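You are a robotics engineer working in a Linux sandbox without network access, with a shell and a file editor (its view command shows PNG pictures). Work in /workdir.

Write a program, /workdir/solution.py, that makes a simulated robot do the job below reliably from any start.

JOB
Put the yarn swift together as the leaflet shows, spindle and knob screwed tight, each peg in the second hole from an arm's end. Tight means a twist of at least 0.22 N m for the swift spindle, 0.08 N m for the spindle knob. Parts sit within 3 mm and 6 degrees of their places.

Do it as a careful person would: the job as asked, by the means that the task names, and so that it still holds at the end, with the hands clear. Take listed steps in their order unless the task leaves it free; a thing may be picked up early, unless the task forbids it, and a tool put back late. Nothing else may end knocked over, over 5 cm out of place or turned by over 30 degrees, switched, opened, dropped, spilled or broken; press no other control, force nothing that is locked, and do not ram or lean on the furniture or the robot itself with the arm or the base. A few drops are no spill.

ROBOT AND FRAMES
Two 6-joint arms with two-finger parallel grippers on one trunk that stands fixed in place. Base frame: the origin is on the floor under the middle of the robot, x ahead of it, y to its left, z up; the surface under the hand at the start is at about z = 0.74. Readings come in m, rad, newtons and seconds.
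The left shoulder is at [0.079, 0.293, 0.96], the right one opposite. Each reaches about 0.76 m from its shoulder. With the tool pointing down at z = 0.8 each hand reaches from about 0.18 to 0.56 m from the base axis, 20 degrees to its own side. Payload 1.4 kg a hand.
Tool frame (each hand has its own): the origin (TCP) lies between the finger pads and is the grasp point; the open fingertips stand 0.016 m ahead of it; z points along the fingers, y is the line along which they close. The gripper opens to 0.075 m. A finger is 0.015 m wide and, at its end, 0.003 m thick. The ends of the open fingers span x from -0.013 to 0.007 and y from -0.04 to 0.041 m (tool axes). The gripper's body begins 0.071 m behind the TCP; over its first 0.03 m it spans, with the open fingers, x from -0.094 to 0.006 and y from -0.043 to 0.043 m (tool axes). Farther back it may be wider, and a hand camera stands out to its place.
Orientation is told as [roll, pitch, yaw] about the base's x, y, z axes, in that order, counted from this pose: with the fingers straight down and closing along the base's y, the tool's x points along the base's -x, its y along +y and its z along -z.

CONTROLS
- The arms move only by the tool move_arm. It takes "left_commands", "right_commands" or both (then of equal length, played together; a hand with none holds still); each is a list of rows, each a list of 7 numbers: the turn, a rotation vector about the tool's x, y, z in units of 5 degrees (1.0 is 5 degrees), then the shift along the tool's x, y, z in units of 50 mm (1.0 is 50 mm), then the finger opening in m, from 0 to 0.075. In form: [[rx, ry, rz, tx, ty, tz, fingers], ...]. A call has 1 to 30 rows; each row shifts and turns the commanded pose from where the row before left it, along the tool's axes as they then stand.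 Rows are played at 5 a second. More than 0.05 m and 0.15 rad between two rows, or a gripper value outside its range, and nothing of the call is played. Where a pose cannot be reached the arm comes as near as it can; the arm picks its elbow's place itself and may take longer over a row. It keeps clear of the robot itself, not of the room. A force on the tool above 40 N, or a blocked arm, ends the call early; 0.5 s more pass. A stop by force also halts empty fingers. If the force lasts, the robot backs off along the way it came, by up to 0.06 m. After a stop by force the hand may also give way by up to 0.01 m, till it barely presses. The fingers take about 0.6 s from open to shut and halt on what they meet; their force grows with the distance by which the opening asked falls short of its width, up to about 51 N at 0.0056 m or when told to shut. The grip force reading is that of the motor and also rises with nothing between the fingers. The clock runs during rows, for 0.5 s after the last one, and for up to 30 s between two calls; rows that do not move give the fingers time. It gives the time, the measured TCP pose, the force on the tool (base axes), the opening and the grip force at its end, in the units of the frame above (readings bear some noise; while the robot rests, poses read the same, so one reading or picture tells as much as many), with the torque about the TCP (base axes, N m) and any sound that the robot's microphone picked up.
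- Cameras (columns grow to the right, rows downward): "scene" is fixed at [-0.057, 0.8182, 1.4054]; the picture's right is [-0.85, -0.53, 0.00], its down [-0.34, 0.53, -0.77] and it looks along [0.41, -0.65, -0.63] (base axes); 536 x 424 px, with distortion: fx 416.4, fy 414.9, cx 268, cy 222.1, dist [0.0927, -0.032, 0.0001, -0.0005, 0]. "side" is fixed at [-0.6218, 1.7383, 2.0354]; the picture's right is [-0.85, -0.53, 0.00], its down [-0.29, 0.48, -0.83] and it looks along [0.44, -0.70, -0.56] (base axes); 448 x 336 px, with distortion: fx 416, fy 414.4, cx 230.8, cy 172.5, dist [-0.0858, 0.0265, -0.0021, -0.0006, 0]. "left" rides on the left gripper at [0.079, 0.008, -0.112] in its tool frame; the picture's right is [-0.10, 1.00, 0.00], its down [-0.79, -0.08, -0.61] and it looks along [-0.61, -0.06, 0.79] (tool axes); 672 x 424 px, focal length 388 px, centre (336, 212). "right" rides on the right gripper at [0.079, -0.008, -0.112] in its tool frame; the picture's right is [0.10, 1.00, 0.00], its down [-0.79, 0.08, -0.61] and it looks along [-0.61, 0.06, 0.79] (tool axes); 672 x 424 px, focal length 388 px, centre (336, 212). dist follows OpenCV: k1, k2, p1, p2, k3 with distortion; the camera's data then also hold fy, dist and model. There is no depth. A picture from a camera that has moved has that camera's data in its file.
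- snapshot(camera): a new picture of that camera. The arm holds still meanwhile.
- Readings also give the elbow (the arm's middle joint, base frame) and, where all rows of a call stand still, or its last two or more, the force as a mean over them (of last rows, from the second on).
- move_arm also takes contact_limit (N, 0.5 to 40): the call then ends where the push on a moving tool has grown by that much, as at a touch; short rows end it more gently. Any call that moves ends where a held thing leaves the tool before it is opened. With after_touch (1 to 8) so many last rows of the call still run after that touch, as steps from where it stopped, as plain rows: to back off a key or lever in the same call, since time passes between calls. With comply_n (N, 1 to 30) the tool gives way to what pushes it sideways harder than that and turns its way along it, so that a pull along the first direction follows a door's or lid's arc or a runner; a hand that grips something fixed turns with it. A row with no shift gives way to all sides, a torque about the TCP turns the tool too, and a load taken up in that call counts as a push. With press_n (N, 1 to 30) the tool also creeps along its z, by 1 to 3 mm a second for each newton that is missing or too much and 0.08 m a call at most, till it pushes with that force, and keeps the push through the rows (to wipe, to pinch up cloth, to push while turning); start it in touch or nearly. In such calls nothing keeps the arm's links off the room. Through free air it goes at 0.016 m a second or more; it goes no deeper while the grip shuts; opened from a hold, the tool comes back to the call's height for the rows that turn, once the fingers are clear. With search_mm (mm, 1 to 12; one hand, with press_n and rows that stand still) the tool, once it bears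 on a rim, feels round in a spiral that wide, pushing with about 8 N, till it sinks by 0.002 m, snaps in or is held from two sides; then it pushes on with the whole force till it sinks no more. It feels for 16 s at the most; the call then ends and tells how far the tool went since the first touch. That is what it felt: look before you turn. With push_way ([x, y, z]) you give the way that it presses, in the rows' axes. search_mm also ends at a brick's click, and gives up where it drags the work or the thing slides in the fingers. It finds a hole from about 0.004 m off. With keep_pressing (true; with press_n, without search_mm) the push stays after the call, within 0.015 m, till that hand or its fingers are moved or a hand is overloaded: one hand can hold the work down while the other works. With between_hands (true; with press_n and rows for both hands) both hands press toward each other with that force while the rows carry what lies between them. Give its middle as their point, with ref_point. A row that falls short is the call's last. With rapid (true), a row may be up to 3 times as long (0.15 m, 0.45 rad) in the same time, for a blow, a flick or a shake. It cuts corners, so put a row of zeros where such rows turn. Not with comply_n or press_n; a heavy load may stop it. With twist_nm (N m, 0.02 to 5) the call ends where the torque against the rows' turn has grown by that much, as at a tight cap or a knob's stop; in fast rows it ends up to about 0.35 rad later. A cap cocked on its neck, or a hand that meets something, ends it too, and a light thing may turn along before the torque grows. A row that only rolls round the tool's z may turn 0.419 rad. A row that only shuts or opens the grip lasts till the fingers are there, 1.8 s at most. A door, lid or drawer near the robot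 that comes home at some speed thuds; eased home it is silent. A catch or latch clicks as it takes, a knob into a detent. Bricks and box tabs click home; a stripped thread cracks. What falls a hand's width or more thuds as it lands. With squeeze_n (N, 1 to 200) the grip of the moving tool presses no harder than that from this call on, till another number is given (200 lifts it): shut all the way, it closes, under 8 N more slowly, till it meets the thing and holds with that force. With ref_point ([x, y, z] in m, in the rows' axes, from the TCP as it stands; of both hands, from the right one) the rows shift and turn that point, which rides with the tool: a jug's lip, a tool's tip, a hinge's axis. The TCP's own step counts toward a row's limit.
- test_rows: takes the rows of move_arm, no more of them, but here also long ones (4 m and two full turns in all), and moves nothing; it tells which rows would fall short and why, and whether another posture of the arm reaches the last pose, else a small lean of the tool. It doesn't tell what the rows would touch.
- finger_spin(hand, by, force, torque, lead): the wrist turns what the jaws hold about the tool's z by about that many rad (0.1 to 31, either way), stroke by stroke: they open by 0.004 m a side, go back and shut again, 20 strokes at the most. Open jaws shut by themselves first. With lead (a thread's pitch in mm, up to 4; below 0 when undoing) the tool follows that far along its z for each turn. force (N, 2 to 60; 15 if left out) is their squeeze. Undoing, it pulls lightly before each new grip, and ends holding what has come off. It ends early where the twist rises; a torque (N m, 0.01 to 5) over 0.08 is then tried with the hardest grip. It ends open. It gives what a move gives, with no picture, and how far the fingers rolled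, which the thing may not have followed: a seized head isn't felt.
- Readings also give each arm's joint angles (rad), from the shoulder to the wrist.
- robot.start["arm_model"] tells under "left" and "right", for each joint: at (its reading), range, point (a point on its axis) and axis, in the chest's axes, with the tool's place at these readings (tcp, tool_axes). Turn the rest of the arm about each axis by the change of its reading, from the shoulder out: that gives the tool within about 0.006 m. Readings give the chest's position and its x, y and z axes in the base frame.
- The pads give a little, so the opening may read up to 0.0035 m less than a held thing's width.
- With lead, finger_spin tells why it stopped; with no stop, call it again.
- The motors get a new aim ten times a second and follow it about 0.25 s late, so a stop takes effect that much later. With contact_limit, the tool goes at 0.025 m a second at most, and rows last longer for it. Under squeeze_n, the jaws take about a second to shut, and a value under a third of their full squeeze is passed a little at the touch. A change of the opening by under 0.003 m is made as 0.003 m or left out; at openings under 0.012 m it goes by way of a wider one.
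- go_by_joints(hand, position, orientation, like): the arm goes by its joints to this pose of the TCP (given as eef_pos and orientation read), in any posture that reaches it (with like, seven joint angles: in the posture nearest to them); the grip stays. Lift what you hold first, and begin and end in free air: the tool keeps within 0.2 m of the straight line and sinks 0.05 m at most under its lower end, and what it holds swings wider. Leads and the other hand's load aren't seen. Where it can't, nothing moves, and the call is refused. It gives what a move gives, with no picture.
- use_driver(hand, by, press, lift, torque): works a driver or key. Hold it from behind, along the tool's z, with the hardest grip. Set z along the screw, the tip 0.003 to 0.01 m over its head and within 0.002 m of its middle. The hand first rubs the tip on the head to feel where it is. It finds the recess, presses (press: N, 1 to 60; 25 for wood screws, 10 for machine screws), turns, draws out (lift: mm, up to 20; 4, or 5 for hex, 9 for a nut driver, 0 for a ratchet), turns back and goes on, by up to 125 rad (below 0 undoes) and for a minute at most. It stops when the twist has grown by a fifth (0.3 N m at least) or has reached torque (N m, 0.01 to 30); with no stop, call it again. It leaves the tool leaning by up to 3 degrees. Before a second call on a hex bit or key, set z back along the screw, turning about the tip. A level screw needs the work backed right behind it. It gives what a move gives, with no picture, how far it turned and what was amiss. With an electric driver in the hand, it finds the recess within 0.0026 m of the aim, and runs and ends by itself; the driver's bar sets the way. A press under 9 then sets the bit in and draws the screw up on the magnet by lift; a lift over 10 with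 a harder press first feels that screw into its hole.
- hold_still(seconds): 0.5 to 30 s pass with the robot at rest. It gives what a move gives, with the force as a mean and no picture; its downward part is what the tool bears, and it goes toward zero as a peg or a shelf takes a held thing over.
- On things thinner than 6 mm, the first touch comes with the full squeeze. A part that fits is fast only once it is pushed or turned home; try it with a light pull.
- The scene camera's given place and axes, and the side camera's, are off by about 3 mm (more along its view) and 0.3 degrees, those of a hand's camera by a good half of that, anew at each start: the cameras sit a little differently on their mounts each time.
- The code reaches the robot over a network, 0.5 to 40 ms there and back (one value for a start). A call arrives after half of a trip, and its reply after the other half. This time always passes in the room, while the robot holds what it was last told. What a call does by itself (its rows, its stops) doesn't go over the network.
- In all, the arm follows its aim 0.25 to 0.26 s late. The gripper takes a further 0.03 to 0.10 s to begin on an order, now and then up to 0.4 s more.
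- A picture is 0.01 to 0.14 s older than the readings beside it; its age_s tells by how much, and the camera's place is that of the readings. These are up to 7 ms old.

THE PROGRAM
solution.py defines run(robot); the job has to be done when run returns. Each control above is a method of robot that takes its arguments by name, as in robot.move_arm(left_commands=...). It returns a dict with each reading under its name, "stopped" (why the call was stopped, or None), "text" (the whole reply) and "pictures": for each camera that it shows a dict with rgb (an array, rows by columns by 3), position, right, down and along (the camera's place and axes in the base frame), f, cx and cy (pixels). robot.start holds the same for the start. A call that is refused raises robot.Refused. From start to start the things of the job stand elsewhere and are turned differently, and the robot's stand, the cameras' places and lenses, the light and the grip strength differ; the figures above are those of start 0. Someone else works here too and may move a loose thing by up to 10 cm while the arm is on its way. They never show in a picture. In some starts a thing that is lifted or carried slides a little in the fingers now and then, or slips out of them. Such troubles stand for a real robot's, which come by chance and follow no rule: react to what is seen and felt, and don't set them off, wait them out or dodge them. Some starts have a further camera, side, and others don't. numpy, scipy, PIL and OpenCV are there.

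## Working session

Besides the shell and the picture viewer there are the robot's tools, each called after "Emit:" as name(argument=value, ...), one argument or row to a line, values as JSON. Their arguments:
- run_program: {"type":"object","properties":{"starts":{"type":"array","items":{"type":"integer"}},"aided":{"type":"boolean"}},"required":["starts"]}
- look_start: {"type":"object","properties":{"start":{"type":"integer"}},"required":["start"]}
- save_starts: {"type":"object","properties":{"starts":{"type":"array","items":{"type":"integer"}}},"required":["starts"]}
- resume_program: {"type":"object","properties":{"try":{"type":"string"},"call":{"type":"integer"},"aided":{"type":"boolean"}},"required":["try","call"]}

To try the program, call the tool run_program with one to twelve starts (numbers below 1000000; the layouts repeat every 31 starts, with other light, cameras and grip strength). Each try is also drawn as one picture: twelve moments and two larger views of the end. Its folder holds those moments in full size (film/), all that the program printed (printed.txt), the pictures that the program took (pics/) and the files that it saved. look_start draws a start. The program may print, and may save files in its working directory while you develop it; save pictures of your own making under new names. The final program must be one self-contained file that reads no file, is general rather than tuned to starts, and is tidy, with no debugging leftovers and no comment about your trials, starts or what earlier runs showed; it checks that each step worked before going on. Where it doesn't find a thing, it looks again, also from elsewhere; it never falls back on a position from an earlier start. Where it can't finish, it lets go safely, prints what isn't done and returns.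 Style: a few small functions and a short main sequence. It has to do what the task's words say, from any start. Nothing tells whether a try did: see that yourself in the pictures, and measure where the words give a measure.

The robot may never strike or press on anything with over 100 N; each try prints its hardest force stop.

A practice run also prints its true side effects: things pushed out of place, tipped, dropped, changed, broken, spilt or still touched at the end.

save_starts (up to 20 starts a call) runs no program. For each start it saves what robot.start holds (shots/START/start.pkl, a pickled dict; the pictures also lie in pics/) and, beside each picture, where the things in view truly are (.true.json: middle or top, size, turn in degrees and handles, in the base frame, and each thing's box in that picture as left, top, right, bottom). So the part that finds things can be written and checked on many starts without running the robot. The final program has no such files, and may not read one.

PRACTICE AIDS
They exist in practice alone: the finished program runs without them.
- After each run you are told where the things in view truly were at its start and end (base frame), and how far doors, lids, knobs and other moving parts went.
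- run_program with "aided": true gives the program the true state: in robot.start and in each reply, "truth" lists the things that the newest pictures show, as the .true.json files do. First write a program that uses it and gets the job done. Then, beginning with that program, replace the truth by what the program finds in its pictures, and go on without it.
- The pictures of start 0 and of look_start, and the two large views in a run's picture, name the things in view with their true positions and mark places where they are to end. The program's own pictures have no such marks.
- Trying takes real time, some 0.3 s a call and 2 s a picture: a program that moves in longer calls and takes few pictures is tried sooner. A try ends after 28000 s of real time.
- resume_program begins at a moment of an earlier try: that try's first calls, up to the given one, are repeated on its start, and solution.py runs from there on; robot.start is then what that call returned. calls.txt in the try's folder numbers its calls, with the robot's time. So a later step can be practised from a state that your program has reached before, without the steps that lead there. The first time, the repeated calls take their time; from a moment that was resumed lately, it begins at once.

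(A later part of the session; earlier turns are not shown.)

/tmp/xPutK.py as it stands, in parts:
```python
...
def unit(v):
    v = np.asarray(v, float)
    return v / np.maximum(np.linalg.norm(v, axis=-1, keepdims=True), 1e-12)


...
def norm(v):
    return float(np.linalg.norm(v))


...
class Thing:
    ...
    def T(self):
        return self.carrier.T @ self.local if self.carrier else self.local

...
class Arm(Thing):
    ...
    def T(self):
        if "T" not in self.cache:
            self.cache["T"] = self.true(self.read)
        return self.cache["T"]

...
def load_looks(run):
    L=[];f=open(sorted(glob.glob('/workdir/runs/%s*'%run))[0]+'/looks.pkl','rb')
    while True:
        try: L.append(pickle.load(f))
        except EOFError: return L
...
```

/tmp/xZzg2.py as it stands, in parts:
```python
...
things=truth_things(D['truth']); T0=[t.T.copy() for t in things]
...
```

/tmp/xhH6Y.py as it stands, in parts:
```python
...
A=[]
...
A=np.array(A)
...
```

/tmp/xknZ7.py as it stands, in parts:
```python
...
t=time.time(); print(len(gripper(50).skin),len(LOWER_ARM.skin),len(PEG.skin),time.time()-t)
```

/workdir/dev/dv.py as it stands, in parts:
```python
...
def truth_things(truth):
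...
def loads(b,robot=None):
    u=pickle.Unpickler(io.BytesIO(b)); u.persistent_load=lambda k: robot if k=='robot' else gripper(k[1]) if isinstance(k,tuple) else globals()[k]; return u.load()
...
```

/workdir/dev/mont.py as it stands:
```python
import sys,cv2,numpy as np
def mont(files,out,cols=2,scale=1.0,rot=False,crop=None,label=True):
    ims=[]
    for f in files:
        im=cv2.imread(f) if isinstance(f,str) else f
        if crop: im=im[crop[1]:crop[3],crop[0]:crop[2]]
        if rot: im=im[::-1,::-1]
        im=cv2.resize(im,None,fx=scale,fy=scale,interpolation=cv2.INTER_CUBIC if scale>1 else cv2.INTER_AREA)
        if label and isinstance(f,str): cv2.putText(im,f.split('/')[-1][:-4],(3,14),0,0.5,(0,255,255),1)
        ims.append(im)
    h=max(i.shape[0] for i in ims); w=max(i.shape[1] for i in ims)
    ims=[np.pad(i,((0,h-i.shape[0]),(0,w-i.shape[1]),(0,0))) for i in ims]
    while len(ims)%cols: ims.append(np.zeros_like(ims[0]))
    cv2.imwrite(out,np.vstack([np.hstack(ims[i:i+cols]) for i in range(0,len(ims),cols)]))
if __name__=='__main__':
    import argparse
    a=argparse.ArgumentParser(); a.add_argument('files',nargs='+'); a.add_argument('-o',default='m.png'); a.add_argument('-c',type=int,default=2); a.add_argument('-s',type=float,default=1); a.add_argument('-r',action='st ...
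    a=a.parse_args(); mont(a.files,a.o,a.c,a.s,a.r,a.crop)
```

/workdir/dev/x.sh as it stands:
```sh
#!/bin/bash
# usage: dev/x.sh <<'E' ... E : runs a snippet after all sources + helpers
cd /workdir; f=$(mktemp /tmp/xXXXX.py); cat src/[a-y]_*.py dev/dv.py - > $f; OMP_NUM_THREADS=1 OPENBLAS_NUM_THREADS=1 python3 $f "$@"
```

View /workdir/start0/pics/000_scene.png

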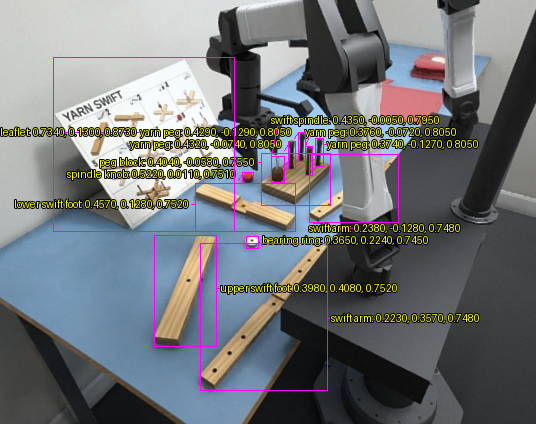

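```bash
cd /workdir; ls runs | tail -30; cat dev/pk.py dev/lg.sh dev/show.sh dev/multi.sh; ls runs/018_start18 | head -40
```

```text
014_start18
014_start3
014_start4
014_start7
015_start0
015_start1
015_start15
015_start17
015_start2
015_start3
015_start7
015_start8
016_start0
016_start2
016_start3
016_start7
017_start0
017_start1
017_start17
017_start3
017_start31
017_start7
018_start10
018_start17
018_start18
018_start22
018_start3
018_start5
018_start7
018_start9
import sys,re,glob
# compact story of a run
for d in sorted(glob.glob('/workdir/runs/%s*/'%sys.argv[1])):
    if len(sys.argv)>2 and not any(d.endswith('start%s/'%s) for s in sys.argv[2:]): continue
    print('\n##',d.split('/')[-2]); L=0; out=[]; last=None
    for l in open(d+'log.txt'):
        l=re.sub(r' +',' ',l).replace('[ ','[').replace(' ]',']').strip()
        m=re.match(r'look (\d+)',l)
        if m: L=int(m[1]); continue
        if l.startswith('>> peck'):
            m=re.match(r'>> peck (.*) (-?\d+) \[.*\] \[(.*)\]',l); z=float(m[3].split()[2])
            if m[1]!=last: out.append('\n L%d %s:'%(L,m[1])); last=m[1]
            out.append(('t' if m[2]!='0' else 'p')+('*' if z<-2.6 else ''))
        elif l.startswith(('>> sunk','>> home','>> lap')): out.append(' '+l[3:]+' ')
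        elif l.startswith(('TROUBLE','GIVE','TRUTH')): out.append('\n L%d '%L+l[:110]); last=None
        elif re.search(r'crack|thud|click|left the tool',l): out.append('\n  !! '+l[:12]+' '+' '.join(re.findall(r'[^|]*(?:crack|thud|click|left the tool)[^|]{0,30}',l[-200:]))[-90:])
        elif 'tightened' in l: out.append('\n L%d '%L+l[3:70]); last=None
    print(''.join(out))
#!/bin/bash
# usage: dev/lg.sh [run prefix] : prints a run's log
cd /workdir; d=$(ls -d runs/${1}*/ | tail -1); echo $d; sed 's/left_mean force[^|]*| right_mean force: [^]]*]//; s/the force on the tool changed by as much as was asked; the commanded pose now lies on the row.s line, as far along as the tool got/TOUCH/; s/, /,/g' $d/log.txt | cut -c1-${2:-300}
#!/bin/bash
# usage: dev/show.sh RUN "i j k" [scale] [cols] [crop l t r b (upright picture)] : overlays of looks -> m.png ; RAW=1 for no overlay
cd /workdir; dev/x.sh "$@" <<'F'
L=[];f=open(sorted(glob.glob('runs/%s*'%sys.argv[1]))[0]+'/looks.pkl','rb')
while True:
    try: L.append(pickle.load(f))
    except EOFError: break
sc=float(sys.argv[3]) if len(sys.argv)>3 else 1; ims=[]
for i in map(int,sys.argv[2].split()):
    l=L[i]; v=View(dict(l['pic'],rgb=cv2.imdecode(l['pic']['png'],1)),Thing('c',local=l['cam']))
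    th=[Thing(n,shape_of(n),T) for n,T in l['things'] if shape_of(n)]+[Thing('h',gripper(round(o*500)*2),T) for T,o in l['hands']]
    v0=v.rgb
    if os.environ.get('RAW'): v.rgb=cv2.imdecode(l['pic']['png'],1) if 'dist' not in l['pic'] else v.rgb; th=[]
    im=draw(v,th,sc,float(os.environ.get('GAMMA',0.85)))
    if l['side'] in('left','right'): im=im[::-1,::-1]
    if len(sys.argv)>5: a,b,c,d=[int(int(x)*sc) for x in sys.argv[5:9]]; im=im[b:d,a:c]
    im=np.ascontiguousarray(im); cv2.putText(im,'%d #%d'%(i,l['n']),(3,16),0,0.55,(0,255,255),1); ims.append(im)
mont(ims,'m.png',int(sys.argv[4]) if len(sys.argv)>4 else 2)
F
#!/bin/bash
# usage: dev/multi.sh "run:look run:look ..." scale cols [crop] : overlays from several runs -> m.png
cd /workdir; dev/x.sh "$@" <<'F'
sc=float(sys.argv[2]); ims=[]; C={}
for k in sys.argv[1].split():
    r,i=k.split(':'); l=C.setdefault(r,load_looks(r))[int(i)]
    v,th=scene_of(l)
    im=draw(v,[] if os.environ.get('RAW') else th,sc,0.85)
    if l['side'] in('left','right'): im=im[::-1,::-1]
    if len(sys.argv)>4: a,b,c,d=[int(int(x)*sc) for x in sys.argv[4:8]]; im=im[b:d,a:c]
    im=np.ascontiguousarray(im); cv2.putText(im,k[4:]+' #%d'%l['n'],(3,16),0,0.5,(0,255,255),1); ims.append(im)
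mont(ims,'m.png',int(sys.argv[3]))
F
calls.txt
cp_feet.pkl
cp_knob.pkl
cp_knob_on.pkl
cp_la.pkl
cp_lf.pkl
cp_peg0.pkl
cp_peg1.pkl
cp_peg2.pkl
cp_peg3.pkl
cp_ring.pkl
cp_spindle.pkl
cp_spindle_in.pkl
cp_ua.pkl
film
film.png
log.txt
looks.pkl
pics
printed.txt
solution.py
```

```bash
cd /workdir; awk '/checkpoint ua/,0' runs/018_start18/log.txt | cut -c1-230 | head -90
```

```text
== checkpoint ua call 219
PLAN knob 1.1 left [6.02 0.15 0.   0.03 0.  ]
   #220 336.5s l 9r  [0.3964, 0.017, 0.8157] F [0.3, -0.6, 0.2] M [0.01, 0.02, -0.04] g 0.0494 0 
 look 67 left Lfoot block Uarm Larm Ufoot peg knob peg. spindle.
   #222 338.2s l 3r  [0.3992, 0.0149, 0.7675] F [1.3, -0.2, -0.2] M [-0.03, 0.01, 0.04] g 0.0494 0 
 look 68 left block Lfoot knob Larm! peg Uarm Larm!
TRUTH re-put lower arm [-0.5  0.5  0.5] mm [-0.1  0.8 90. ] deg
 look 69 left block Lfoot knob Uarm! peg Larm Uarm!
   #225 340.8s l 1r  [0.3972, 0.0179, 0.7594] F [0.0, 0.4, 0.9] M [0.01, 0.01, 0.01] g 0.0494 0 
   #226 341.6s l 1r  [0.3976, 0.0162, 0.7604] F [-0.7, 0.3, -1.3] M [-0.01, 0.0, 0.03] g 0.0494 0 
   #227 342.3s l 1r  [0.3984, 0.0167, 0.76] F [-2.1, 1.1, 0.5] M [0.0, 0.0, 0.01] g 0.0293 58 
   #228 343.6s l 4r  [0.3963, 0.0181, 0.7886] F [-2.2, 2.1, -0.4] M [0.0, -0.04, 0.0] g 0.0293 58 
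 look 70 left Lfoot block(-0,-1,1|0.1) Uarm! Larm Ufoot. knob(2,-1,-1|0.9) peg Uarm!
TRUTH re-put upper arm [-0.6 -0.1  0.6] mm [ -0.2  -0.9 -89.7] deg
 look 71 left Lfoot! block(-1,1,-1|0.1) Larm Uarm. Ufoot! knob(1,-0,-1|0.7) peg Lfoot! Ufoot!
   #231 348.6s l 8r  [0.3897, 0.1402, 0.8696] F [0.3, 0.3, 0.1] M [0.04, 0.02, 0.03] g 0.0293 58 
 look 72 left Lfoot! Ufoot! Larm! block(2,0,0|0.2) Uarm spindle! peg ring. knob peg peg. Lfoot! Ufoot! Larm. spindle!
   #233 351.1s l 3r  [0.4038, 0.1634, 0.867] F [1.1, -1.1, -0.5] M [0.0, 0.01, 0.01] g 0.0293 58 
 look 73 left Lfoot! Ufoot! Larm. Uarm block spindle. ring. knob peg peg. Lfoot! Ufoot!
   #235 353.4s l 4r  [0.401, 0.1654, 0.8533] F [1.5, -1.1, 5.1] M [0.0, -0.04, -0.01] g 0.0293 58 
>> peck knob 0 [ 0. -0.] [-1.4  0.2 -4. ]
   #236 354.1s l 1r  [0.4011, 0.1657, 0.8532] F [-3.7, 0.2, 0.5] M [-0.01, -0.06, -0.01] g 0.0293 58 
 look 74 left Lfoot! Ufoot! Larm. Uarm block spindle. ring. knob peg peg. Lfoot! Ufoot!
>> sunk [-1.2  0.5 -3.7]
   #238 356.5s l 4r  [0.4013, 0.1655, 0.8537] F [1.6, -0.9, 1.3] M [0.03, -0.02, 0.0] g 0.0293 58 
 look 75 left Lfoot! Ufoot! Larm. Uarm block spindle. ring. knob peg peg. Lfoot! Ufoot!
>> home [-1.5  0.6 -3.5] -4.3
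   #240 358.8s l 1r  [0.3998, 0.1662, 0.8515] F [1.0, 0.3, 0.7] M [0.03, 0.0, 0.0] g 0.0433 0 
   #241 360.1s l 4r  [0.3948, 0.1688, 0.8954] F [0.2, -0.9, -0.9] M [-0.05, -0.02, 0.0] g 0.0433 0 
 look 76 left Lfoot Larm. Ufoot Uarm block spindle. peg knob! ring. peg peg. knob!
>> knob left off [0. 0. 8.] tilt [0. 0.]  true [0.388, 0.176, 0.837] y-123 est-true [ 20.  -13.3   4.7]
== checkpoint knob_on call 242
SWEEP left 16
   #243 365.7s l 20r  [0.4096, 0.1607, 0.9005] F [0.4, -1.0, 1.1] M [0.03, -0.02, 0.02] g 0.0503 0 
 look 77 left Larm Uarm Ufoot Lfoot spindle! knob! ring. spindle! knob!
   #245 367.7s l 3r  [0.4094, 0.1618, 0.862] F [0.5, -1.0, -0.1] M [-0.03, 0.03, -0.03] g 0.0503 0 
 look 78 left Larm Uarm Ufoot Lfoot spindle! knob! ring. spindle! knob!
   #247 369.7s l 1r  [0.4084, 0.163, 0.8518] F [-0.5, -0.6, 0.7] M [-0.01, 0.04, 0.05] g 0.0503 0 
   #248 370.4s l 1r  [0.4081, 0.1622, 0.8511] F [-0.2, 0.3, 1.1] M [-0.01, -0.01, 0.0] g 0.0503 0 
   #249 374.0s l 13r {'rapid': True, 'twist_nm': 0.22} [0.405, 0.1642, 0.8483] F [1.4, 0.0, 2.2] M [-0.02, 0.01, 0.04] g 0.0000 44 heard: thud
   #250 374.7s l 1r  [0.4046, 0.165, 0.8483] F [-1.0, 0.2, 0.3] M [0.03, -0.02, 0.0] g 0.0000 45 
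   #251 377.9s l 11r {'rapid': True} [0.4088, 0.1607, 0.8517] F [2.1, 0.0, -0.2] M [0.01, 0.01, -0.07] g 0.0443 0 
 look 79 left Larm(-0,0,-0|0.9) Uarm Ufoot Lfoot spindle! knob! ring. spindle! knob!
>> knob turned 3.9 off [0.  0.  7.2] tilt [0. 0.]  true [-0.48, 2.336, 0.016] y-83 est-true [  888.2 -2173.6   824.9]
    truth lower foot [0.408, 0.162, 0.752] y-71 est y-70 est-true [-0.1  0.5 -0.3]
    truth lower arm [0.408, 0.162, 0.814] y58 est y-31 est-true [ 0.1  0.7 -0.5]
   #253 382.0s l 13r {'rapid': True, 'twist_nm': 0.22} [0.4045, 0.1643, 0.8483] F [1.6, 0.1, 3.0] M [0.01, -0.01, 0.04] g 0.0000 45 
   #254 382.7s l 1r  [0.4048, 0.1643, 0.8487] F [-0.3, 0.4, -0.8] M [-0.01, -0.03, -0.04] g 0.0000 44 
   #255 385.7s l 11r {'rapid': True} [0.4098, 0.1599, 0.8509] F [1.7, -0.8, 0.0] M [-0.03, 0.01, 0.02] g 0.0437 0 
   #256 389.3s l 13r {'rapid': True, 'twist_nm': 0.22} [0.4074, 0.1622, 0.8482] F [1.8, -0.7, 1.9] M [-0.03, 0.04, 0.03] g 0.0000 45 
   #257 390.0s l 1r  [0.4076, 0.1633, 0.8485] F [1.8, -1.4, 0.6] M [0.0, -0.03, 0.0] g 0.0000 44 
   #258 393.2s l 11r {'rapid': True} [0.4099, 0.16, 0.8505] F [1.4, 0.0, -0.2] M [-0.01, 0.02, -0.02] g 0.0437 0 
 look 80 left Larm(0,0,-0|0.6) Uarm Ufoot Lfoot spindle! knob! ring. spindle! knob!
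>> knob turned 11.7 off [0.  0.  5.7] tilt [0. 0.]  true [-0.487, 2.362, 0.016] y-80 est-true [  895.6 -2199.7   823.3]
    truth lower foot [0.408, 0.162, 0.752] y-71 est y-70 est-true [ 0.3  0.4 -0.3]
    truth lower arm [0.408, 0.162, 0.814] y58 est y-31 est-true [ 0.6  0.6 -0.5]
   #260 397.4s l 13r {'rapid': True, 'twist_nm': 0.22} [0.4059, 0.1631, 0.8461] F [3.5, 0.5, 1.0] M [-0.01, 0.03, 0.16] g 0.0061 58 
   #261 398.1s l 1r  [0.4058, 0.1634, 0.8463] F [-0.7, 0.8, 0.0] M [0.01, -0.06, 0.02] g 0.0061 58 
   #262 401.1s l 11r {'rapid': True} [0.4096, 0.1605, 0.8495] F [-0.6, 0.3, -0.3] M [-0.01, 0.0, -0.04] g 0.0442 0 
   #263 407.9s l 29r {'rapid': True, 'twist_nm': 0.22} [0.405, 0.1632, 0.8454] F [2.0, -1.5, 1.2] M [0.01, 0.02, 0.15] g 0.0061 58 
   #264 408.6s l 1r  [0.4052, 0.1637, 0.8453] F [-0.9, 0.0, -0.3] M [0.01, -0.06, 0.02] g 0.0061 58 
   #265 411.6s l 11r {'rapid': True} [0.4101, 0.1589, 0.8484] F [-0.2, 0.3, -0.3] M [0.0, 0.0, -0.04] g 0.0442 0 
 look 81 left Larm(-1,-0,-1|0.2) Uarm Ufoot Lfoot spindle! knob! ring. spindle! knob!
>> knob turned 19.6 off [ 0.  -0.   4.1] tilt [0. 0.]  true [-0.487, 2.362, 0.016] y-80 est-true [  895.3 -2200.5   821.8]
    truth lower foot [0.407, 0.162, 0.752] y-71 est y-70 est-true [ 0.9 -0.2 -0.3]
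    truth lower arm [0.407, 0.162, 0.814] y58 est y-31 est-true [ 1.3 -0.1 -0.5]
   #267 419.4s l 29r {'rapid': True, 'twist_nm': 0.22} [0.4052, 0.1639, 0.844] F [-0.7, 0.8, 2.2] M [-0.05, -0.02, 0.16] g 0.0061 58 
   #268 420.1s l 1r  [0.4053, 0.164, 0.8444] F [1.6, -0.2, -0.3] M [0.03, 0.0, -0.01] g 0.0061 58 
   #269 423.1s l 11r {'rapid': True} [0.4086, 0.1596, 0.847] F [-0.4, -0.2, 0.4] M [-0.02, 0.0, -0.02] g 0.0442 0 
   #270 429.9s l 29r {'rapid': True, 'twist_nm': 0.22} [0.4046, 0.1626, 0.8427] F [0.9, -0.3, 1.4] M [-0.07, -0.11, 0.06] g 0.0061 58 
   #271 430.6s l 1r  [0.4047, 0.1625, 0.843] F [1.0, -0.7, -0.3] M [0.0, -0.02, 0.02] g 0.0061 59 
   #272 433.6s l 11r {'rapid': True} [0.4088, 0.1584, 0.8464] F [-0.5, -0.6, 0.0] M [0.01, 0.02, -0.01] g 0.0442 0 
 look 82 left Larm Uarm Ufoot Lfoot spindle! knob! ring. spindle! knob!
>> knob turned 27.4 off [ 0.  -0.   2.6] tilt [0. 0.]  true [-0.487, 2.362, 0.016] y-80 est-true [  894.9 -2200.1   820.2]
    truth lower foot [0.407, 0.162, 0.752] y-71 est y-70 est-true [ 0.5  0.2 -0.2]
    truth lower arm [0.407, 0.162, 0.814] y57 est y-31 est-true [ 0.9  0.3 -0.5]
   #274 441.8s l 29r {'rapid': True, 'twist_nm': 0.22} [0.4045, 0.1622, 0.8427] F [-0.1, -0.4, 3.7] M [-0.07, -0.04, 0.13] g 0.0061 58 
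   #275 442.5s l 1r  [0.4048, 0.1633, 0.8426] F [-0.6, 0.2, -0.3] M [0.01, -0.06, 0.04] g 0.0061 58 
   #276 445.6s l 11r {'rapid': True} [0.4079, 0.1588, 0.8451] F [2.2, -0.6, -0.1] M [-0.04, 0.05, -0.04] g 0.0442 0 
   #277 453.6s l 29r {'rapid': True, 'twist_nm': 0.22} [0.4044, 0.1622, 0.8416] F [1.5, -1.1, 2.2] M [-0.07, -0.06, 0.15] g 0.0061 58 
   #278 454.4s l 1r  [0.4048, 0.1632, 0.8418] F [0.5, -1.0, -0.5] M [-0.01, -0.02, 0.07] g 0.0061 58 
   #279 457.3s l 11r {'rapid': True} [0.4091, 0.1577, 0.8444] F [2.1, -0.4, -0.2] M [0.03, 0.02, -0.04] g 0.0442 0 
 look 83 left Larm(-0,-0,-0|0.6) Uarm Ufoot Lfoot(0,0,0|0.8) spindle! knob! ring. spindle! knob!
>> knob turned 35.2 off [ 0. -0.  1.] tilt [0. 0.]  true [-0.487, 2.362, 0.016] y-80 est-true [  894.9 -2200.5   818.7]
    truth lower foot [0.407, 0.162, 0.752] y-71 est y-70 est-true [ 0.6 -0.2 -0.2]
    truth lower arm [0.407, 0.162, 0.814] y57 est y-31 est-true [ 0.9 -0.1 -0.5]
   #281 465.3s l 29r {'rapid': True, 'twist_nm': 0.22} [0.4043, 0.1621, 0.8412] F [1.5, 0.5, 3.3] M [-0.08, -0.04, 0.14] g 0.0061 58 
   #282 466.0s l 1r  [0.4041, 0.1619, 0.8414] F [0.2, 0.2, -0.2] M [-0.04, -0.02, 0.02] g 0.0061 58 
   #283 469.0s l 11r {'rapid': True} [0.4094, 0.1584, 0.8439] F [2.9, -1.8, 0.2] M [0.01, 0.01, 0.0] g 0.0442 0 
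   #284 477.4s l 29r {'rapid': True, 'twist_nm': 0.22} [0.4046, 0.1627, 0.8399] F [-0.1, -0.2, 1.5] M [-0.05, -0.15, 0.09] g 0.0061 57 
```

```bash
cd /workdir; RAW=1 dev/show.sh 018_start18 "70 72 73 74 75 76" 1.5 3 170 60 500 340
```

```text
(no output)
```

View /workdir/m.png

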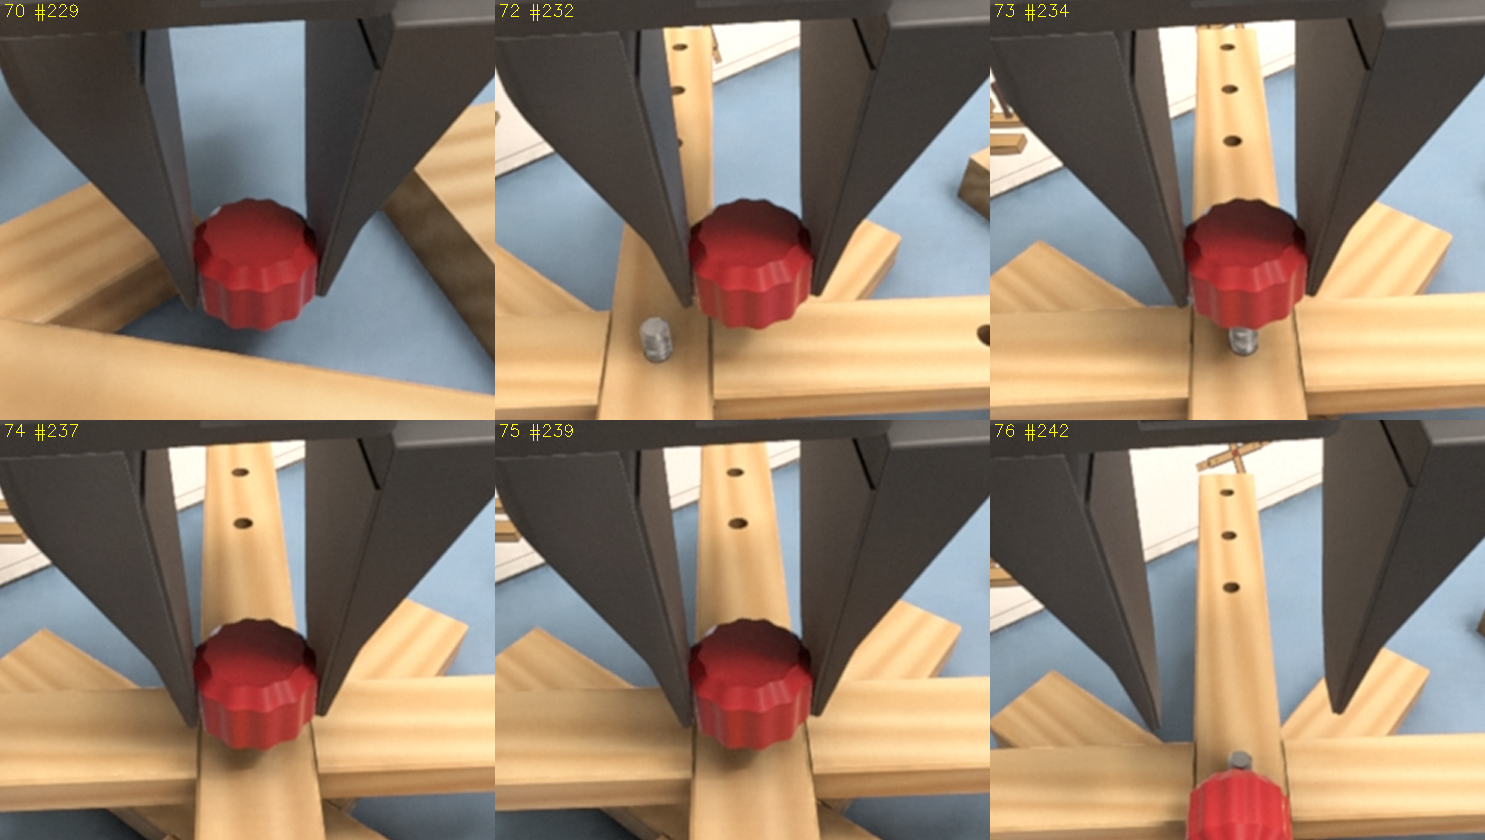

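```bash
cd /workdir; for s in 18 22 3; do echo == $s; awk '/checkpoint ua/,/checkpoint knob_on/' runs/018_start$s/log.txt | grep -E '^>>|look' | cut -c1-100 | awk '{printf "%s; ", ($1=="look"? "L"$2 : $0)}'; echo; done
dev/x.sh <<'E'
for s,rng in ((18,range(72,78)),(22,None),(3,None)):
    L=load_looks('018_start%d'%s)
    for i,l in enumerate(L):
        k=[t for t in l['truth'] or [] if 'knob' in t['name']]
        if k and k[0]['centre'][2]>.8:
            sp=[t for t in l['truth'] if t['name'] in('swift spindle','lower swift foot')]
            print(s,i,{a:b for a,b in k[0].items() if a not in('name','box','size')},[t['centre'] for t in sp])
E
```

```text
== 18
L67; L68; L69; L70; L71; L72; L73; >> peck knob 0 [ 0. -0.] [-1.4  0.2 -4. ]; L74; >> sunk [-1.2  0.5 -3.7]; L75; >> home [-1.5  0.6 -3.5] -4.3; L76; >> knob left off [0. 0. 8.] tilt [0. 0.]  true [0.388, 0.176, 0.837] y-123 est-true [ 20.  -13.3   4; 
== 22
L80; L81; L82; L83; L84; >> peck knob 0 [ 0. -0.] [-1.6  0.1 -1.9]; >> peck knob 0 [0.2 0. ] [-1.3  0.6 -1.7]; >> peck knob -14 [-0.3  0.1] [ 0.4 -0.4 -2.1]; >> peck knob 0 [1.2 0.5] [ 0.3 -0.2 -2. ]; >> peck knob 0 [-0.8 -0.9] [ 0.  -0.4 -2.1]; >> peck knob -14 [-0.9  0. ] [-1.5  0.3 -2.1]; L85; L86; >> peck knob 0 [-2.8 -0.2] [-4.5 -1.2 -2.6]; L87; >> sunk [-3.2 -0.6 -1.8]; L88; L89; >> peck knob 0 [1.4 0.1] [-0.4 -0.2 -3. ]; L90; >> sunk [-0.4  0.3 -2.8]; L91; >> home [-0.2  0.3 -2.9] -4.3; L92; >> knob left off [0. 0. 8.] tilt [0. 0.]  true [0.352, 0.265, 0.838] y-110 est-true [22.9 -5.1  3.7]; 
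== 3
L85; L86; L87; L88; L89; L90; L91; >> peck knob 0 [ 0. -0.] [-1.6 -1.2 -2.3]; >> peck knob 0 [0.2 0. ] [-1.1 -0.4 -2.3]; >> peck knob -14 [-0.3  0.1] [-1.4 -1.  -2.1]; >> peck knob 0 [1.2 0.5] [-2.   0.4 -2.4]; >> peck knob 0 [-0.8 -0.9] [-1.6 -1.3 -2.7]; L92; >> sunk [ 0.1  0.1 -0.9]; L93; L94; >> peck knob 0 [-2.8 -0.2] [-5.  -1.  -2.9]; L95; >> sunk [ 0.7 -1.3 -2.4]; L96; >> home [ 3.3 -0.9 -2.5] -4.3; L97; >> knob left off [0. 0. 8.] tilt [0. 0.]  true [0.384, 0.041, 0.834] y64 est-true [36.1 36.9  8.2]; 
18 72 {'centre': [0.392, 0.14, 0.862], 'yaw': -40.0, 'tilt': 2, 'foot_top_z': [0.85, 0.874]} [[0.408, 0.162, 0.752], [0.408, 0.162, 0.789]]
18 73 {'centre': [0.406, 0.163, 0.86], 'yaw': -40.0, 'tilt': 1, 'foot_top_z': [0.848, 0.872]} [[0.408, 0.162, 0.752], [0.408, 0.162, 0.789]]
18 74 {'centre': [0.403, 0.165, 0.846], 'yaw': -40.0, 'tilt': 2, 'foot_top_z': [0.834, 0.858]} [[0.408, 0.162, 0.752], [0.408, 0.162, 0.789]]
18 75 {'centre': [0.403, 0.165, 0.846], 'yaw': -40.0, 'tilt': 2, 'foot_top_z': [0.834, 0.859]} [[0.408, 0.162, 0.752], [0.408, 0.162, 0.789]]
18 76 {'centre': [0.388, 0.176, 0.837], 'yaw': -123.0, 'tilt': 90, 'foot_top_z': [0.82, 0.855]} [[0.408, 0.162, 0.752], [0.408, 0.162, 0.789]]
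18 77 {'centre': [0.388, 0.176, 0.837], 'yaw': -123.0, 'tilt': 90, 'foot_top_z': [0.82, 0.855]} [[0.408, 0.162, 0.752], [0.408, 0.162, 0.789]]
18 78 {'centre': [0.391, 0.181, 0.837], 'yaw': 57.0, 'tilt': 90, 'foot_top_z': [0.82, 0.855]} [[0.408, 0.162, 0.752], [0.408, 0.162, 0.789]]
22 83 {'centre': [0.369, 0.234, 0.868], 'yaw': -16.0, 'tilt': 1, 'foot_top_z': [0.856, 0.88]} [[0.375, 0.26, 0.752], [0.375, 0.26, 0.79]]
22 84 {'centre': [0.372, 0.261, 0.851], 'yaw': -15.0, 'tilt': 1, 'foot_top_z': [0.839, 0.863]} [[0.375, 0.26, 0.752], [0.375, 0.26, 0.79]]
22 85 {'centre': [0.366, 0.239, 0.858], 'yaw': -15.0, 'tilt': 3, 'foot_top_z': [0.845, 0.87]} [[0.375, 0.26, 0.752], [0.375, 0.26, 0.79]]
22 86 {'centre': [0.373, 0.259, 0.859], 'yaw': -16.0, 'tilt': 2, 'foot_top_z': [0.847, 0.872]} [[0.375, 0.26, 0.752], [0.375, 0.26, 0.79]]
22 87 {'centre': [0.368, 0.261, 0.847], 'yaw': -16.0, 'tilt': 3, 'foot_top_z': [0.835, 0.86]} [[0.375, 0.26, 0.752], [0.375, 0.26, 0.79]]
22 88 {'centre': [0.363, 0.238, 0.859], 'yaw': -15.0, 'tilt': 3, 'foot_top_z': [0.846, 0.871]} [[0.375, 0.26, 0.752], [0.375, 0.26, 0.79]]
22 89 {'centre': [0.373, 0.258, 0.86], 'yaw': -16.0, 'tilt': 3, 'foot_top_z': [0.848, 0.872]} [[0.375, 0.26, 0.752], [0.375, 0.26, 0.79]]
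22 90 {'centre': [0.371, 0.261, 0.847], 'yaw': -16.0, 'tilt': 3, 'foot_top_z': [0.834, 0.859]} [[0.375, 0.26, 0.752], [0.375, 0.26, 0.79]]
22 91 {'centre': [0.371, 0.261, 0.847], 'yaw': -16.0, 'tilt': 3, 'foot_top_z': [0.834, 0.859]} [[0.375, 0.26, 0.752], [0.375, 0.26, 0.79]]
22 92 {'centre': [0.352, 0.265, 0.838], 'yaw': -110.0, 'tilt': 90, 'foot_top_z': [0.822, 0.853]} [[0.375, 0.26, 0.752], [0.375, 0.26, 0.79]]
22 93 {'centre': [0.352, 0.265, 0.838], 'yaw': -110.0, 'tilt': 90, 'foot_top_z': [0.822, 0.853]} [[0.375, 0.26, 0.752], [0.375, 0.26, 0.79]]
22 94 {'centre': [0.352, 0.263, 0.837], 'yaw': -104.0, 'tilt': 90, 'foot_top_z': [0.82, 0.855]} [[0.375, 0.26, 0.752], [0.375, 0.26, 0.79]]
22 95 {'centre': [0.384, 0.277, 0.837], 'yaw': 156.0, 'tilt': 90, 'foot_top_z': [0.818, 0.856]} [[0.375, 0.26, 0.752], [0.375, 0.26, 0.79]]
22 96 {'centre': [0.375, 0.279, 0.838], 'yaw': -179.0, 'tilt': 90, 'foot_top_z': [0.818, 0.858]} [[0.375, 0.26, 0.752], [0.375, 0.26, 0.79]]
3 90 {'centre': [0.432, 0.062, 0.862], 'yaw': -148.0, 'tilt': 1, 'foot_top_z': [0.851, 0.874]} [[0.418, 0.079, 0.752], [0.418, 0.079, 0.79]]
3 91 {'centre': [0.417, 0.073, 0.855], 'yaw': -149.0, 'tilt': 0, 'foot_top_z': [0.843, 0.866]} [[0.418, 0.079, 0.752], [0.418, 0.079, 0.79]]
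3 92 {'centre': [0.413, 0.075, 0.847], 'yaw': -149.0, 'tilt': 1, 'foot_top_z': [0.835, 0.859]} [[0.418, 0.079, 0.752], [0.418, 0.079, 0.79]]
3 93 {'centre': [0.426, 0.057, 0.86], 'yaw': -149.0, 'tilt': 1, 'foot_top_z': [0.848, 0.871]} [[0.418, 0.079, 0.752], [0.418, 0.079, 0.79]]
3 94 {'centre': [0.415, 0.073, 0.862], 'yaw': -149.0, 'tilt': 0, 'foot_top_z': [0.85, 0.873]} [[0.418, 0.079, 0.752], [0.418, 0.079, 0.79]]
3 95 {'centre': [0.414, 0.073, 0.846], 'yaw': -149.0, 'tilt': 1, 'foot_top_z': [0.835, 0.858]} [[0.418, 0.079, 0.752], [0.418, 0.079, 0.79]]
3 96 {'centre': [0.415, 0.075, 0.846], 'yaw': -149.0, 'tilt': 0, 'foot_top_z': [0.835, 0.858]} [[0.418, 0.079, 0.752], [0.418, 0.079, 0.79]]
3 97 {'centre': [0.384, 0.041, 0.834], 'yaw': 64.0, 'tilt': 180, 'foot_top_z': [0.822, 0.845]} [[0.418, 0.079, 0.752], [0.418, 0.079, 0.79]]
3 98 {'centre': [0.384, 0.041, 0.834], 'yaw': 64.0, 'tilt': 180, 'foot_top_z': [0.822, 0.845]} [[0.418, 0.079, 0.752], [0.418, 0.079, 0.79]]
3 99 {'centre': [0.384, 0.041, 0.834], 'yaw': 64.0, 'tilt': 180, 'foot_top_z': [0.822, 0.845]} [[0.418, 0.079, 0.752], [0.418, 0.079, 0.79]]
3 100 {'centre': [0.384, 0.041, 0.834], 'yaw': 64.0, 'tilt': 180, 'foot_top_z': [0.822, 0.845]} [[0.418, 0.079, 0.752], [0.418, 0.079, 0.79]]
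3 101 {'centre': [0.384, 0.041, 0.834], 'yaw': 64.0, 'tilt': 180, 'foot_top_z': [0.822, 0.845]} [[0.418, 0.079, 0.752], [0.418, 0.079, 0.79]]
3 102 {'centre': [0.457, 0.111, 0.833], 'yaw': -125.0, 'tilt': 180, 'foot_top_z': [0.822, 0.845]} [[0.417, 0.079, 0.752], [0.417, 0.079, 0.789]]
3 103 {'centre': [0.457, 0.111, 0.833], 'yaw': -125.0, 'tilt': 180, 'foot_top_z': [0.822, 0.845]} [[0.417, 0.079, 0.752], [0.417, 0.079, 0.789]]
3 104 {'centre': [0.457, 0.111, 0.833], 'yaw': -126.0, 'tilt': 180, 'foot_top_z': [0.822, 0.845]} [[0.417, 0.079, 0.752], [0.417, 0.079, 0.789]]
3 105 {'centre': [0.457, 0.111, 0.833], 'yaw': -127.0, 'tilt': 180, 'foot_top_z': [0.822, 0.845]} [[0.417, 0.08, 0.752], [0.417, 0.08, 0.789]]
3 106 {'centre': [0.457, 0.11, 0.833], 'yaw': -127.0, 'tilt': 180, 'foot_top_z': [0.822, 0.845]} [[0.417, 0.08, 0.752], [0.417, 0.08, 0.789]]
3 107 {'centre': [0.457, 0.11, 0.833], 'yaw': -128.0, 'tilt': 180, 'foot_top_z': [0.822, 0.845]} [[0.417, 0.08, 0.752], [0.417, 0.08, 0.789]]
3 108 {'centre': [0.457, 0.11, 0.833], 'yaw': -128.0, 'tilt': 180, 'foot_top_z': [0.822, 0.845]} [[0.417, 0.08, 0.752], [0.417, 0.08, 0.789]]
3 109 {'centre': [0.458, 0.11, 0.833], 'yaw': -129.0, 'tilt': 180, 'foot_top_z': [0.822, 0.845]} [[0.417, 0.08, 0.752], [0.417, 0.08, 0.789]]
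3 110 {'centre': [0.459, 0.109, 0.833], 'yaw': -129.0, 'tilt': 180, 'foot_top_z': [0.822, 0.845]} [[0.417, 0.08, 0.752], [0.417, 0.08, 0.789]]
3 111 {'centre': [0.46, 0.108, 0.833], 'yaw': -130.0, 'tilt': 180, 'foot_top_z': [0.822, 0.845]} [[0.418, 0.08, 0.752], [0.418, 0.08, 0.789]]
3 112 {'centre': [0.46, 0.108, 0.833], 'yaw': -130.0, 'tilt': 180, 'foot_top_z': [0.822, 0.845]} [[0.419, 0.08, 0.752], [0.419, 0.08, 0.789]]
3 113 {'centre': [0.46, 0.108, 0.833], 'yaw': -130.0, 'tilt': 180, 'foot_top_z': [0.822, 0.845]} [[0.419, 0.08, 0.752], [0.419, 0.08, 0.789]]
3 114 {'centre': [0.461, 0.108, 0.833], 'yaw': -131.0, 'tilt': 180, 'foot_top_z': [0.822, 0.845]} [[0.419, 0.08, 0.752], [0.419, 0.08, 0.789]]
3 115 {'centre': [0.462, 0.107, 0.833], 'yaw': -131.0, 'tilt': 180, 'foot_top_z': [0.822, 0.845]} [[0.419, 0.08, 0.752], [0.419, 0.08, 0.789]]
3 116 {'centre': [0.462, 0.107, 0.833], 'yaw': -131.0, 'tilt': 180, 'foot_top_z': [0.822, 0.845]} [[0.419, 0.08, 0.752], [0.419, 0.08, 0.789]]
3 117 {'centre': [0.462, 0.107, 0.833], 'yaw': -131.0, 'tilt': 180, 'foot_top_z': [0.822, 0.845]} [[0.419, 0.08, 0.752], [0.419, 0.08, 0.789]]
3 118 {'centre': [0.462, 0.107, 0.833], 'yaw': -131.0, 'tilt': 180, 'foot_top_z': [0.822, 0.845]} [[0.419, 0.08, 0.752], [0.419, 0.08, 0.789]]
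3 119 {'centre': [0.462, 0.107, 0.833], 'yaw': -131.0, 'tilt': 180, 'foot_top_z': [0.822, 0.845]} [[0.419, 0.08, 0.752], [0.419, 0.08, 0.789]]
3 120 {'centre': [0.462, 0.107, 0.833], 'yaw': -131.0, 'tilt': 180, 'foot_top_z': [0.822, 0.845]} [[0.419, 0.08, 0.752], [0.419, 0.08, 0.789]]
3 121 {'centre': [0.461, 0.108, 0.833], 'yaw': -130.0, 'tilt': 180, 'foot_top_z': [0.822, 0.845]} [[0.419, 0.08, 0.752], [0.419, 0.08, 0.789]]
3 122 {'centre': [0.462, 0.109, 0.831], 'yaw': -130.0, 'tilt': 177, 'foot_top_z': [0.819, 0.844]} [[0.419, 0.08, 0.752], [0.419, 0.08, 0.789]]
3 123 {'centre': [0.461, 0.108, 0.833], 'yaw': -130.0, 'tilt': 180, 'foot_top_z': [0.822, 0.845]} [[0.419, 0.08, 0.752], [0.419, 0.08, 0.789]]
3 124 {'centre': [0.461, 0.108, 0.833], 'yaw': -130.0, 'tilt': 180, 'foot_top_z': [0.822, 0.845]} [[0.419, 0.08, 0.752], [0.419, 0.08, 0.789]]
3 125 {'centre': [0.461, 0.108, 0.833], 'yaw': -130.0, 'tilt': 180, 'foot_top_z': [0.822, 0.845]} [[0.419, 0.08, 0.752], [0.419, 0.08, 0.789]]
3 126 {'centre': [0.461, 0.108, 0.833], 'yaw': -130.0, 'tilt': 180, 'foot_top_z': [0.822, 0.845]} [[0.419, 0.08, 0.752], [0.419, 0.08, 0.789]]
3 127 {'centre': [0.465, 0.105, 0.829], 'yaw': -135.0, 'tilt': 173, 'foot_top_z': [0.815, 0.842]} [[0.419, 0.08, 0.752], [0.419, 0.08, 0.789]]
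```

```bash
cd /workdir; cat dev/dv.py | head -70; cat > /tmp/a.py <<'E'
import collections
rows=collections.defaultdict(list)
for d in sorted(glob.glob('runs/018_*')):
    L=load_looks(d.split('/')[1])
    for i,l in enumerate(L):
        B=loads(l['state']); h=[h for h in B.hands if h.name==l['side']][0]
        if not h.held: continue
        k=B.things.index(h.held); name,T=l['things'][k]
        tr=truth_things(l['truth'] or [])
        c=[u for u in tr if u.name==name or 'arm' in name and 'arm' in u.name]
        f=[u for u in tr if u.name=='lower foot']
        if not c or not f or name=='lower foot': continue
        u=min(c,key=lambda u:norm(u.p-T[:3,3])); F=[T for n,T in l['things'] if n=='lower foot'][0]
        if norm((T-F)[:2,3])>(.04 if name!='peg' else .17): continue
        e=(T[:3,3]-u.p)-(F[:3,3]-f[0].p)
        tool=l['hands'][B.hands.index(h)][0]; ahead=unit(np.cross(tool[:3,1],Z)); A=np.array([ahead,np.cross(Z,ahead),Z])
        rows[name,d[-2:]].append(A@e*1000)
for k in sorted(rows):
    r=np.array(rows[k]); print(k,len(r),'mean',r.mean(0).round(1),'sd',r.std(0).round(1))
E
dev/x.sh < /tmp/a.py
```

```text
# development helpers (exec'd after the sources)
import pickle,sys,time,json,io,os,glob
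sys.path.insert(0,'/workdir/dev')
from mont import mont
np.set_printoptions(suppress=True,linewidth=200,precision=2)
NAMES={'lower swift foot':'lower foot','upper swift foot':'upper foot','bearing ring':'ring','yarn peg':'peg','swift spindle':'spindle','spindle knob':'knob','peg block':'block'}
def shape_of(n):
    return {'lower foot':LOWER_FOOT,'upper foot':UPPER_FOOT,'ring':RING,'lower arm':LOWER_ARM,'upper arm':UPPER_ARM,'peg':PEG,'spindle':SPINDLE,'knob':KNOB,'block':BLOCK}.get(n)
def truth_things(truth):
    out=[]
    for t in truth:
        n=t['name']
        if 'size' not in t or n=='leaflet': continue
        n=NAMES.get(n) or ('upper arm' if t['tilt']>90 else 'lower arm')
        R=rot(Z*np.radians(t['yaw']))
        if n=='spindle' and t['tilt']>20: R=R@rot(Y*np.radians(t['tilt']))
        out.append(Thing(n,shape_of(n),pose(t['centre'],R)))
    return out
def draw(view,things,scale=2,gamma=1.0,spacing=4.0,only=None):
    im=(255*(np.clip(view.rgb,0,255)[:,:,::-1]/255)**gamma).astype(np.uint8)
    im=cv2.resize(im,None,fx=scale,fy=scale,interpolation=cv2.INTER_CUBIC)
    for t in only or things:
        if not len(t.shape.edges): continue
        rows,nr,ol=view.edges(t,[o for o in things if o is not t],spacing)
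        if not len(rows): continue
        px=view.project(apply(t.T,rows[:,:3])); off,w=view.probe(px,nr,ol,rows[:,12]==HOLE,4)
        for u,o,k in zip(px,off,w):
            c=(0,255,0) if abs(o)<1.5 and k>.25 else (0,0,255)
            q=(u+0.5)*scale-0.5
            cv2.circle(im,(int(round(q[0]*8)),int(round(q[1]*8))),8 if scale>1.5 else 5,c,-1,cv2.LINE_AA,3)
    return im
def Tof(read,side):
    return pose(read[side+'_eef_pos'],Rotation.from_euler('xyz',read[side+'_orientation']).as_matrix()@DOWN)
def fmt(d): return '%s mm %s deg'%((np.asarray(d[:3])*1000).round(1),np.degrees(d[3:]).round(1))
class _P(pickle.Pickler):
    def persistent_id(s,o):
        if hasattr(o,'_is_robot'): return 'robot'
        if isinstance(o,Shape) and len(o.edges)==0 and len(o.hulls)==8: return ('gripper',round(o.hulls[4][1][:,1].max()*-2000))
        if isinstance(o,(type,Shape,Thing)):
            for k,v in globals().items():
                if v is o and (k.isupper() or isinstance(o,type) and o.__module__==Shape.__module__): return k
def dumps(o):
    f=io.BytesIO(); _P(f).dump(o); return f.getvalue()
def loads(b,robot=None):
    u=pickle.Unpickler(io.BytesIO(b)); u.persistent_load=lambda k: robot if k=='robot' else gripper(k[1]) if isinstance(k,tuple) else globals()[k]; return u.load()
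def load_looks(run):
    L=[];f=open(sorted(glob.glob('/workdir/runs/%s*'%run))[0]+'/looks.pkl','rb')
    while True:
        try: L.append(pickle.load(f))
        except EOFError: return L
def scene_of(l):
    v=View(dict(l['pic'],rgb=cv2.imdecode(l['pic']['png'],1)),Thing('c',local=l['cam']))
    return v,[Thing(n,shape_of(n),T) for n,T in l['things'] if shape_of(n)]+[Thing('h',gripper(round(o*500)*2),T) for T,o in l['hands']]
('knob', '18') 4 mean [ 4.7  0.3 -3.5] sd [0.3 0.2 0.3]
('knob', '22') 9 mean [ 3.4  0.2 -2.5] sd [0.7 0.4 0.8]
('knob', 't3') 7 mean [ 7.3  0.  -1.4] sd [1.  0.4 0.5]
('lower arm', '17') 12 mean [0.6 0.7 0.1] sd [0.4 0.3 0.3]
('lower arm', '18') 6 mean [ 1.  -0.  -0.2] sd [0.4 0.4 0.3]
('lower arm', '22') 6 mean [ 0.8 -0.3 -0.2] sd [0.5 0.3 0.5]
('lower arm', 't3') 4 mean [ 0.3  0.7 -0.3] sd [0.2 0.6 0.4]
('lower arm', 't5') 4 mean [ 1.2 -0.1 -0.1] sd [0.4 0.1 0.2]
('peg', '18') 24 mean [1.4 1.  1.3] sd [1.1 1.7 1.4]
('peg', '22') 27 mean [-4.8  1.7 -1.4] sd [5.6 1.5 1.5]
('peg', 't3') 28 mean [-0.3 -0.9  0.4] sd [1.1 1.7 1.4]
('ring', '17') 4 mean [-1.2 -0.3  1.1] sd [0.6 0.2 0.2]
('ring', '18') 4 mean [-0.7 -0.8  1.6] sd [0.2 0.2 0.5]
('ring', '22') 8 mean [ 0.3  0.4 -0.3] sd [1.  0.5 0.6]
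('ring', 't3') 4 mean [-1.4 -0.7  1.3] sd [0.5 0.1 0.4]
('ring', 't5') 5 mean [0.6 0.1 0.5] sd [0.2 0.2 0.3]
('spindle', '10') 4 mean [0.1 0.5 0. ] sd [0.4 0.3 0.3]
('spindle', '17') 6 mean [ 1.5 -0.3 -0.3] sd [0.6 0.2 0.3]
('spindle', '18') 4 mean [-0.2  0.4  1. ] sd [0.1 0.2 0.3]
('spindle', '22') 6 mean [-0.2  0.8  0.9] sd [0.2 0.5 0.3]
('spindle', 't3') 4 mean [0.9 0.1 2.8] sd [0.2 0.2 0.5]
('spindle', 't5') 4 mean [ 1.4 -1.1  0. ] sd [0.5 0.4 0.4]
('spindle', 't9') 4 mean [ 0.8 -1.3  0.5] sd [0.7 0.2 0.5]
('upper arm', '18') 9 mean [0.6 1.6 5.3] sd [2.9 0.8 9. ]
('upper arm', '22') 4 mean [ 0.3 -0.1 -0.1] sd [0.4 0.3 0.4]
('upper arm', 't3') 7 mean [ 1.7  0.5 -0.3] sd [0.2 0.2 1. ]
('upper arm', 't5') 1 mean [-63.4  78.8   7.6] sd [0. 0. 0.]
('upper arm', 't9') 4 mean [1.5 0.4 0.1] sd [0.6 0.2 0.3]
('upper foot', '10') 3 mean [ 0.6  1.2 -0.5] sd [0.5 2.  0.1]
('upper foot', '17') 4 mean [ 0.7  2.2 -0.1] sd [0.5 4.2 0.5]
('upper foot', '18') 6 mean [ 0.7  1.4 -0.3] sd [1.6 2.3 0.6]
('upper foot', '22') 6 mean [ 0.8  0.7 -0.3] sd [0.2 1.7 0.3]
('upper foot', 't3') 4 mean [ 0.4  2.  -0.1] sd [0.2 2.9 0.7]
('upper foot', 't5') 4 mean [-0.3  2.2  0.2] sd [0.9 4.1 0.4]
('upper foot', 't7') 3 mean [-0.5  1.7 -0.1] sd [1.4 2.1 0.3]
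('upper foot', 't9') 4 mean [ 0.7  1.8 -0.3] sd [0.5 3.1 0.6]
```

```bash
cd /workdir; grep -l "finger_spin" exp/*.py runs/*/log.txt runs/*/calls.txt 2>/dev/null | head; for f in runs/01[0-8]_*/log.txt; do grep -H -n -E "left the tool|thud" $f | sed 's/F \[.*g 0/g 0/' | cut -c1-190; done | head -50
```

```text
exp/util.py
runs/012_start7/log.txt
runs/012_start7/calls.txt
runs/013_start13/log.txt:281:   #207 294.5s l 30r  [0.2302, 0.4909, 0.8884] g 0.0000 40 stopped in row 4 (left hand): the held thing left the tool; the commanded pose is now the measured one
runs/013_start13/log.txt:283:TROUBLE la the left arm was stopped: stopped in row 4 (left hand): the held thing left the tool; the commanded pose is now the measured one
runs/018_start18/log.txt:348:   #249 374.0s l 13r {'rapid': True, 'twist_nm': 0.22} [0.405, 0.1642, 0.8483] g 0.0000 44 heard: thud
runs/018_start18/log.txt:507:   #359 678.3s l 1r  [0.5195, 0.0778, 0.9041] g 0.0286 0 heard: thud
runs/018_start22/log.txt:481:   #325 468.0s l 13r {'rapid': True, 'twist_nm': 0.22} [0.3764, 0.2573, 0.8532] g 0.0000 46 heard: thud, thud
runs/018_start22/log.txt:681:   #468 796.2s l 1r  [0.4114, 0.3985, 0.9024] g 0.0285 0 heard: thud
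runs/018_start3/log.txt:707:   #471 824.9s l 1r  [0.5521, 0.1897, 0.9168] g 0.0286 0 heard: thud | stops so far: 1
```

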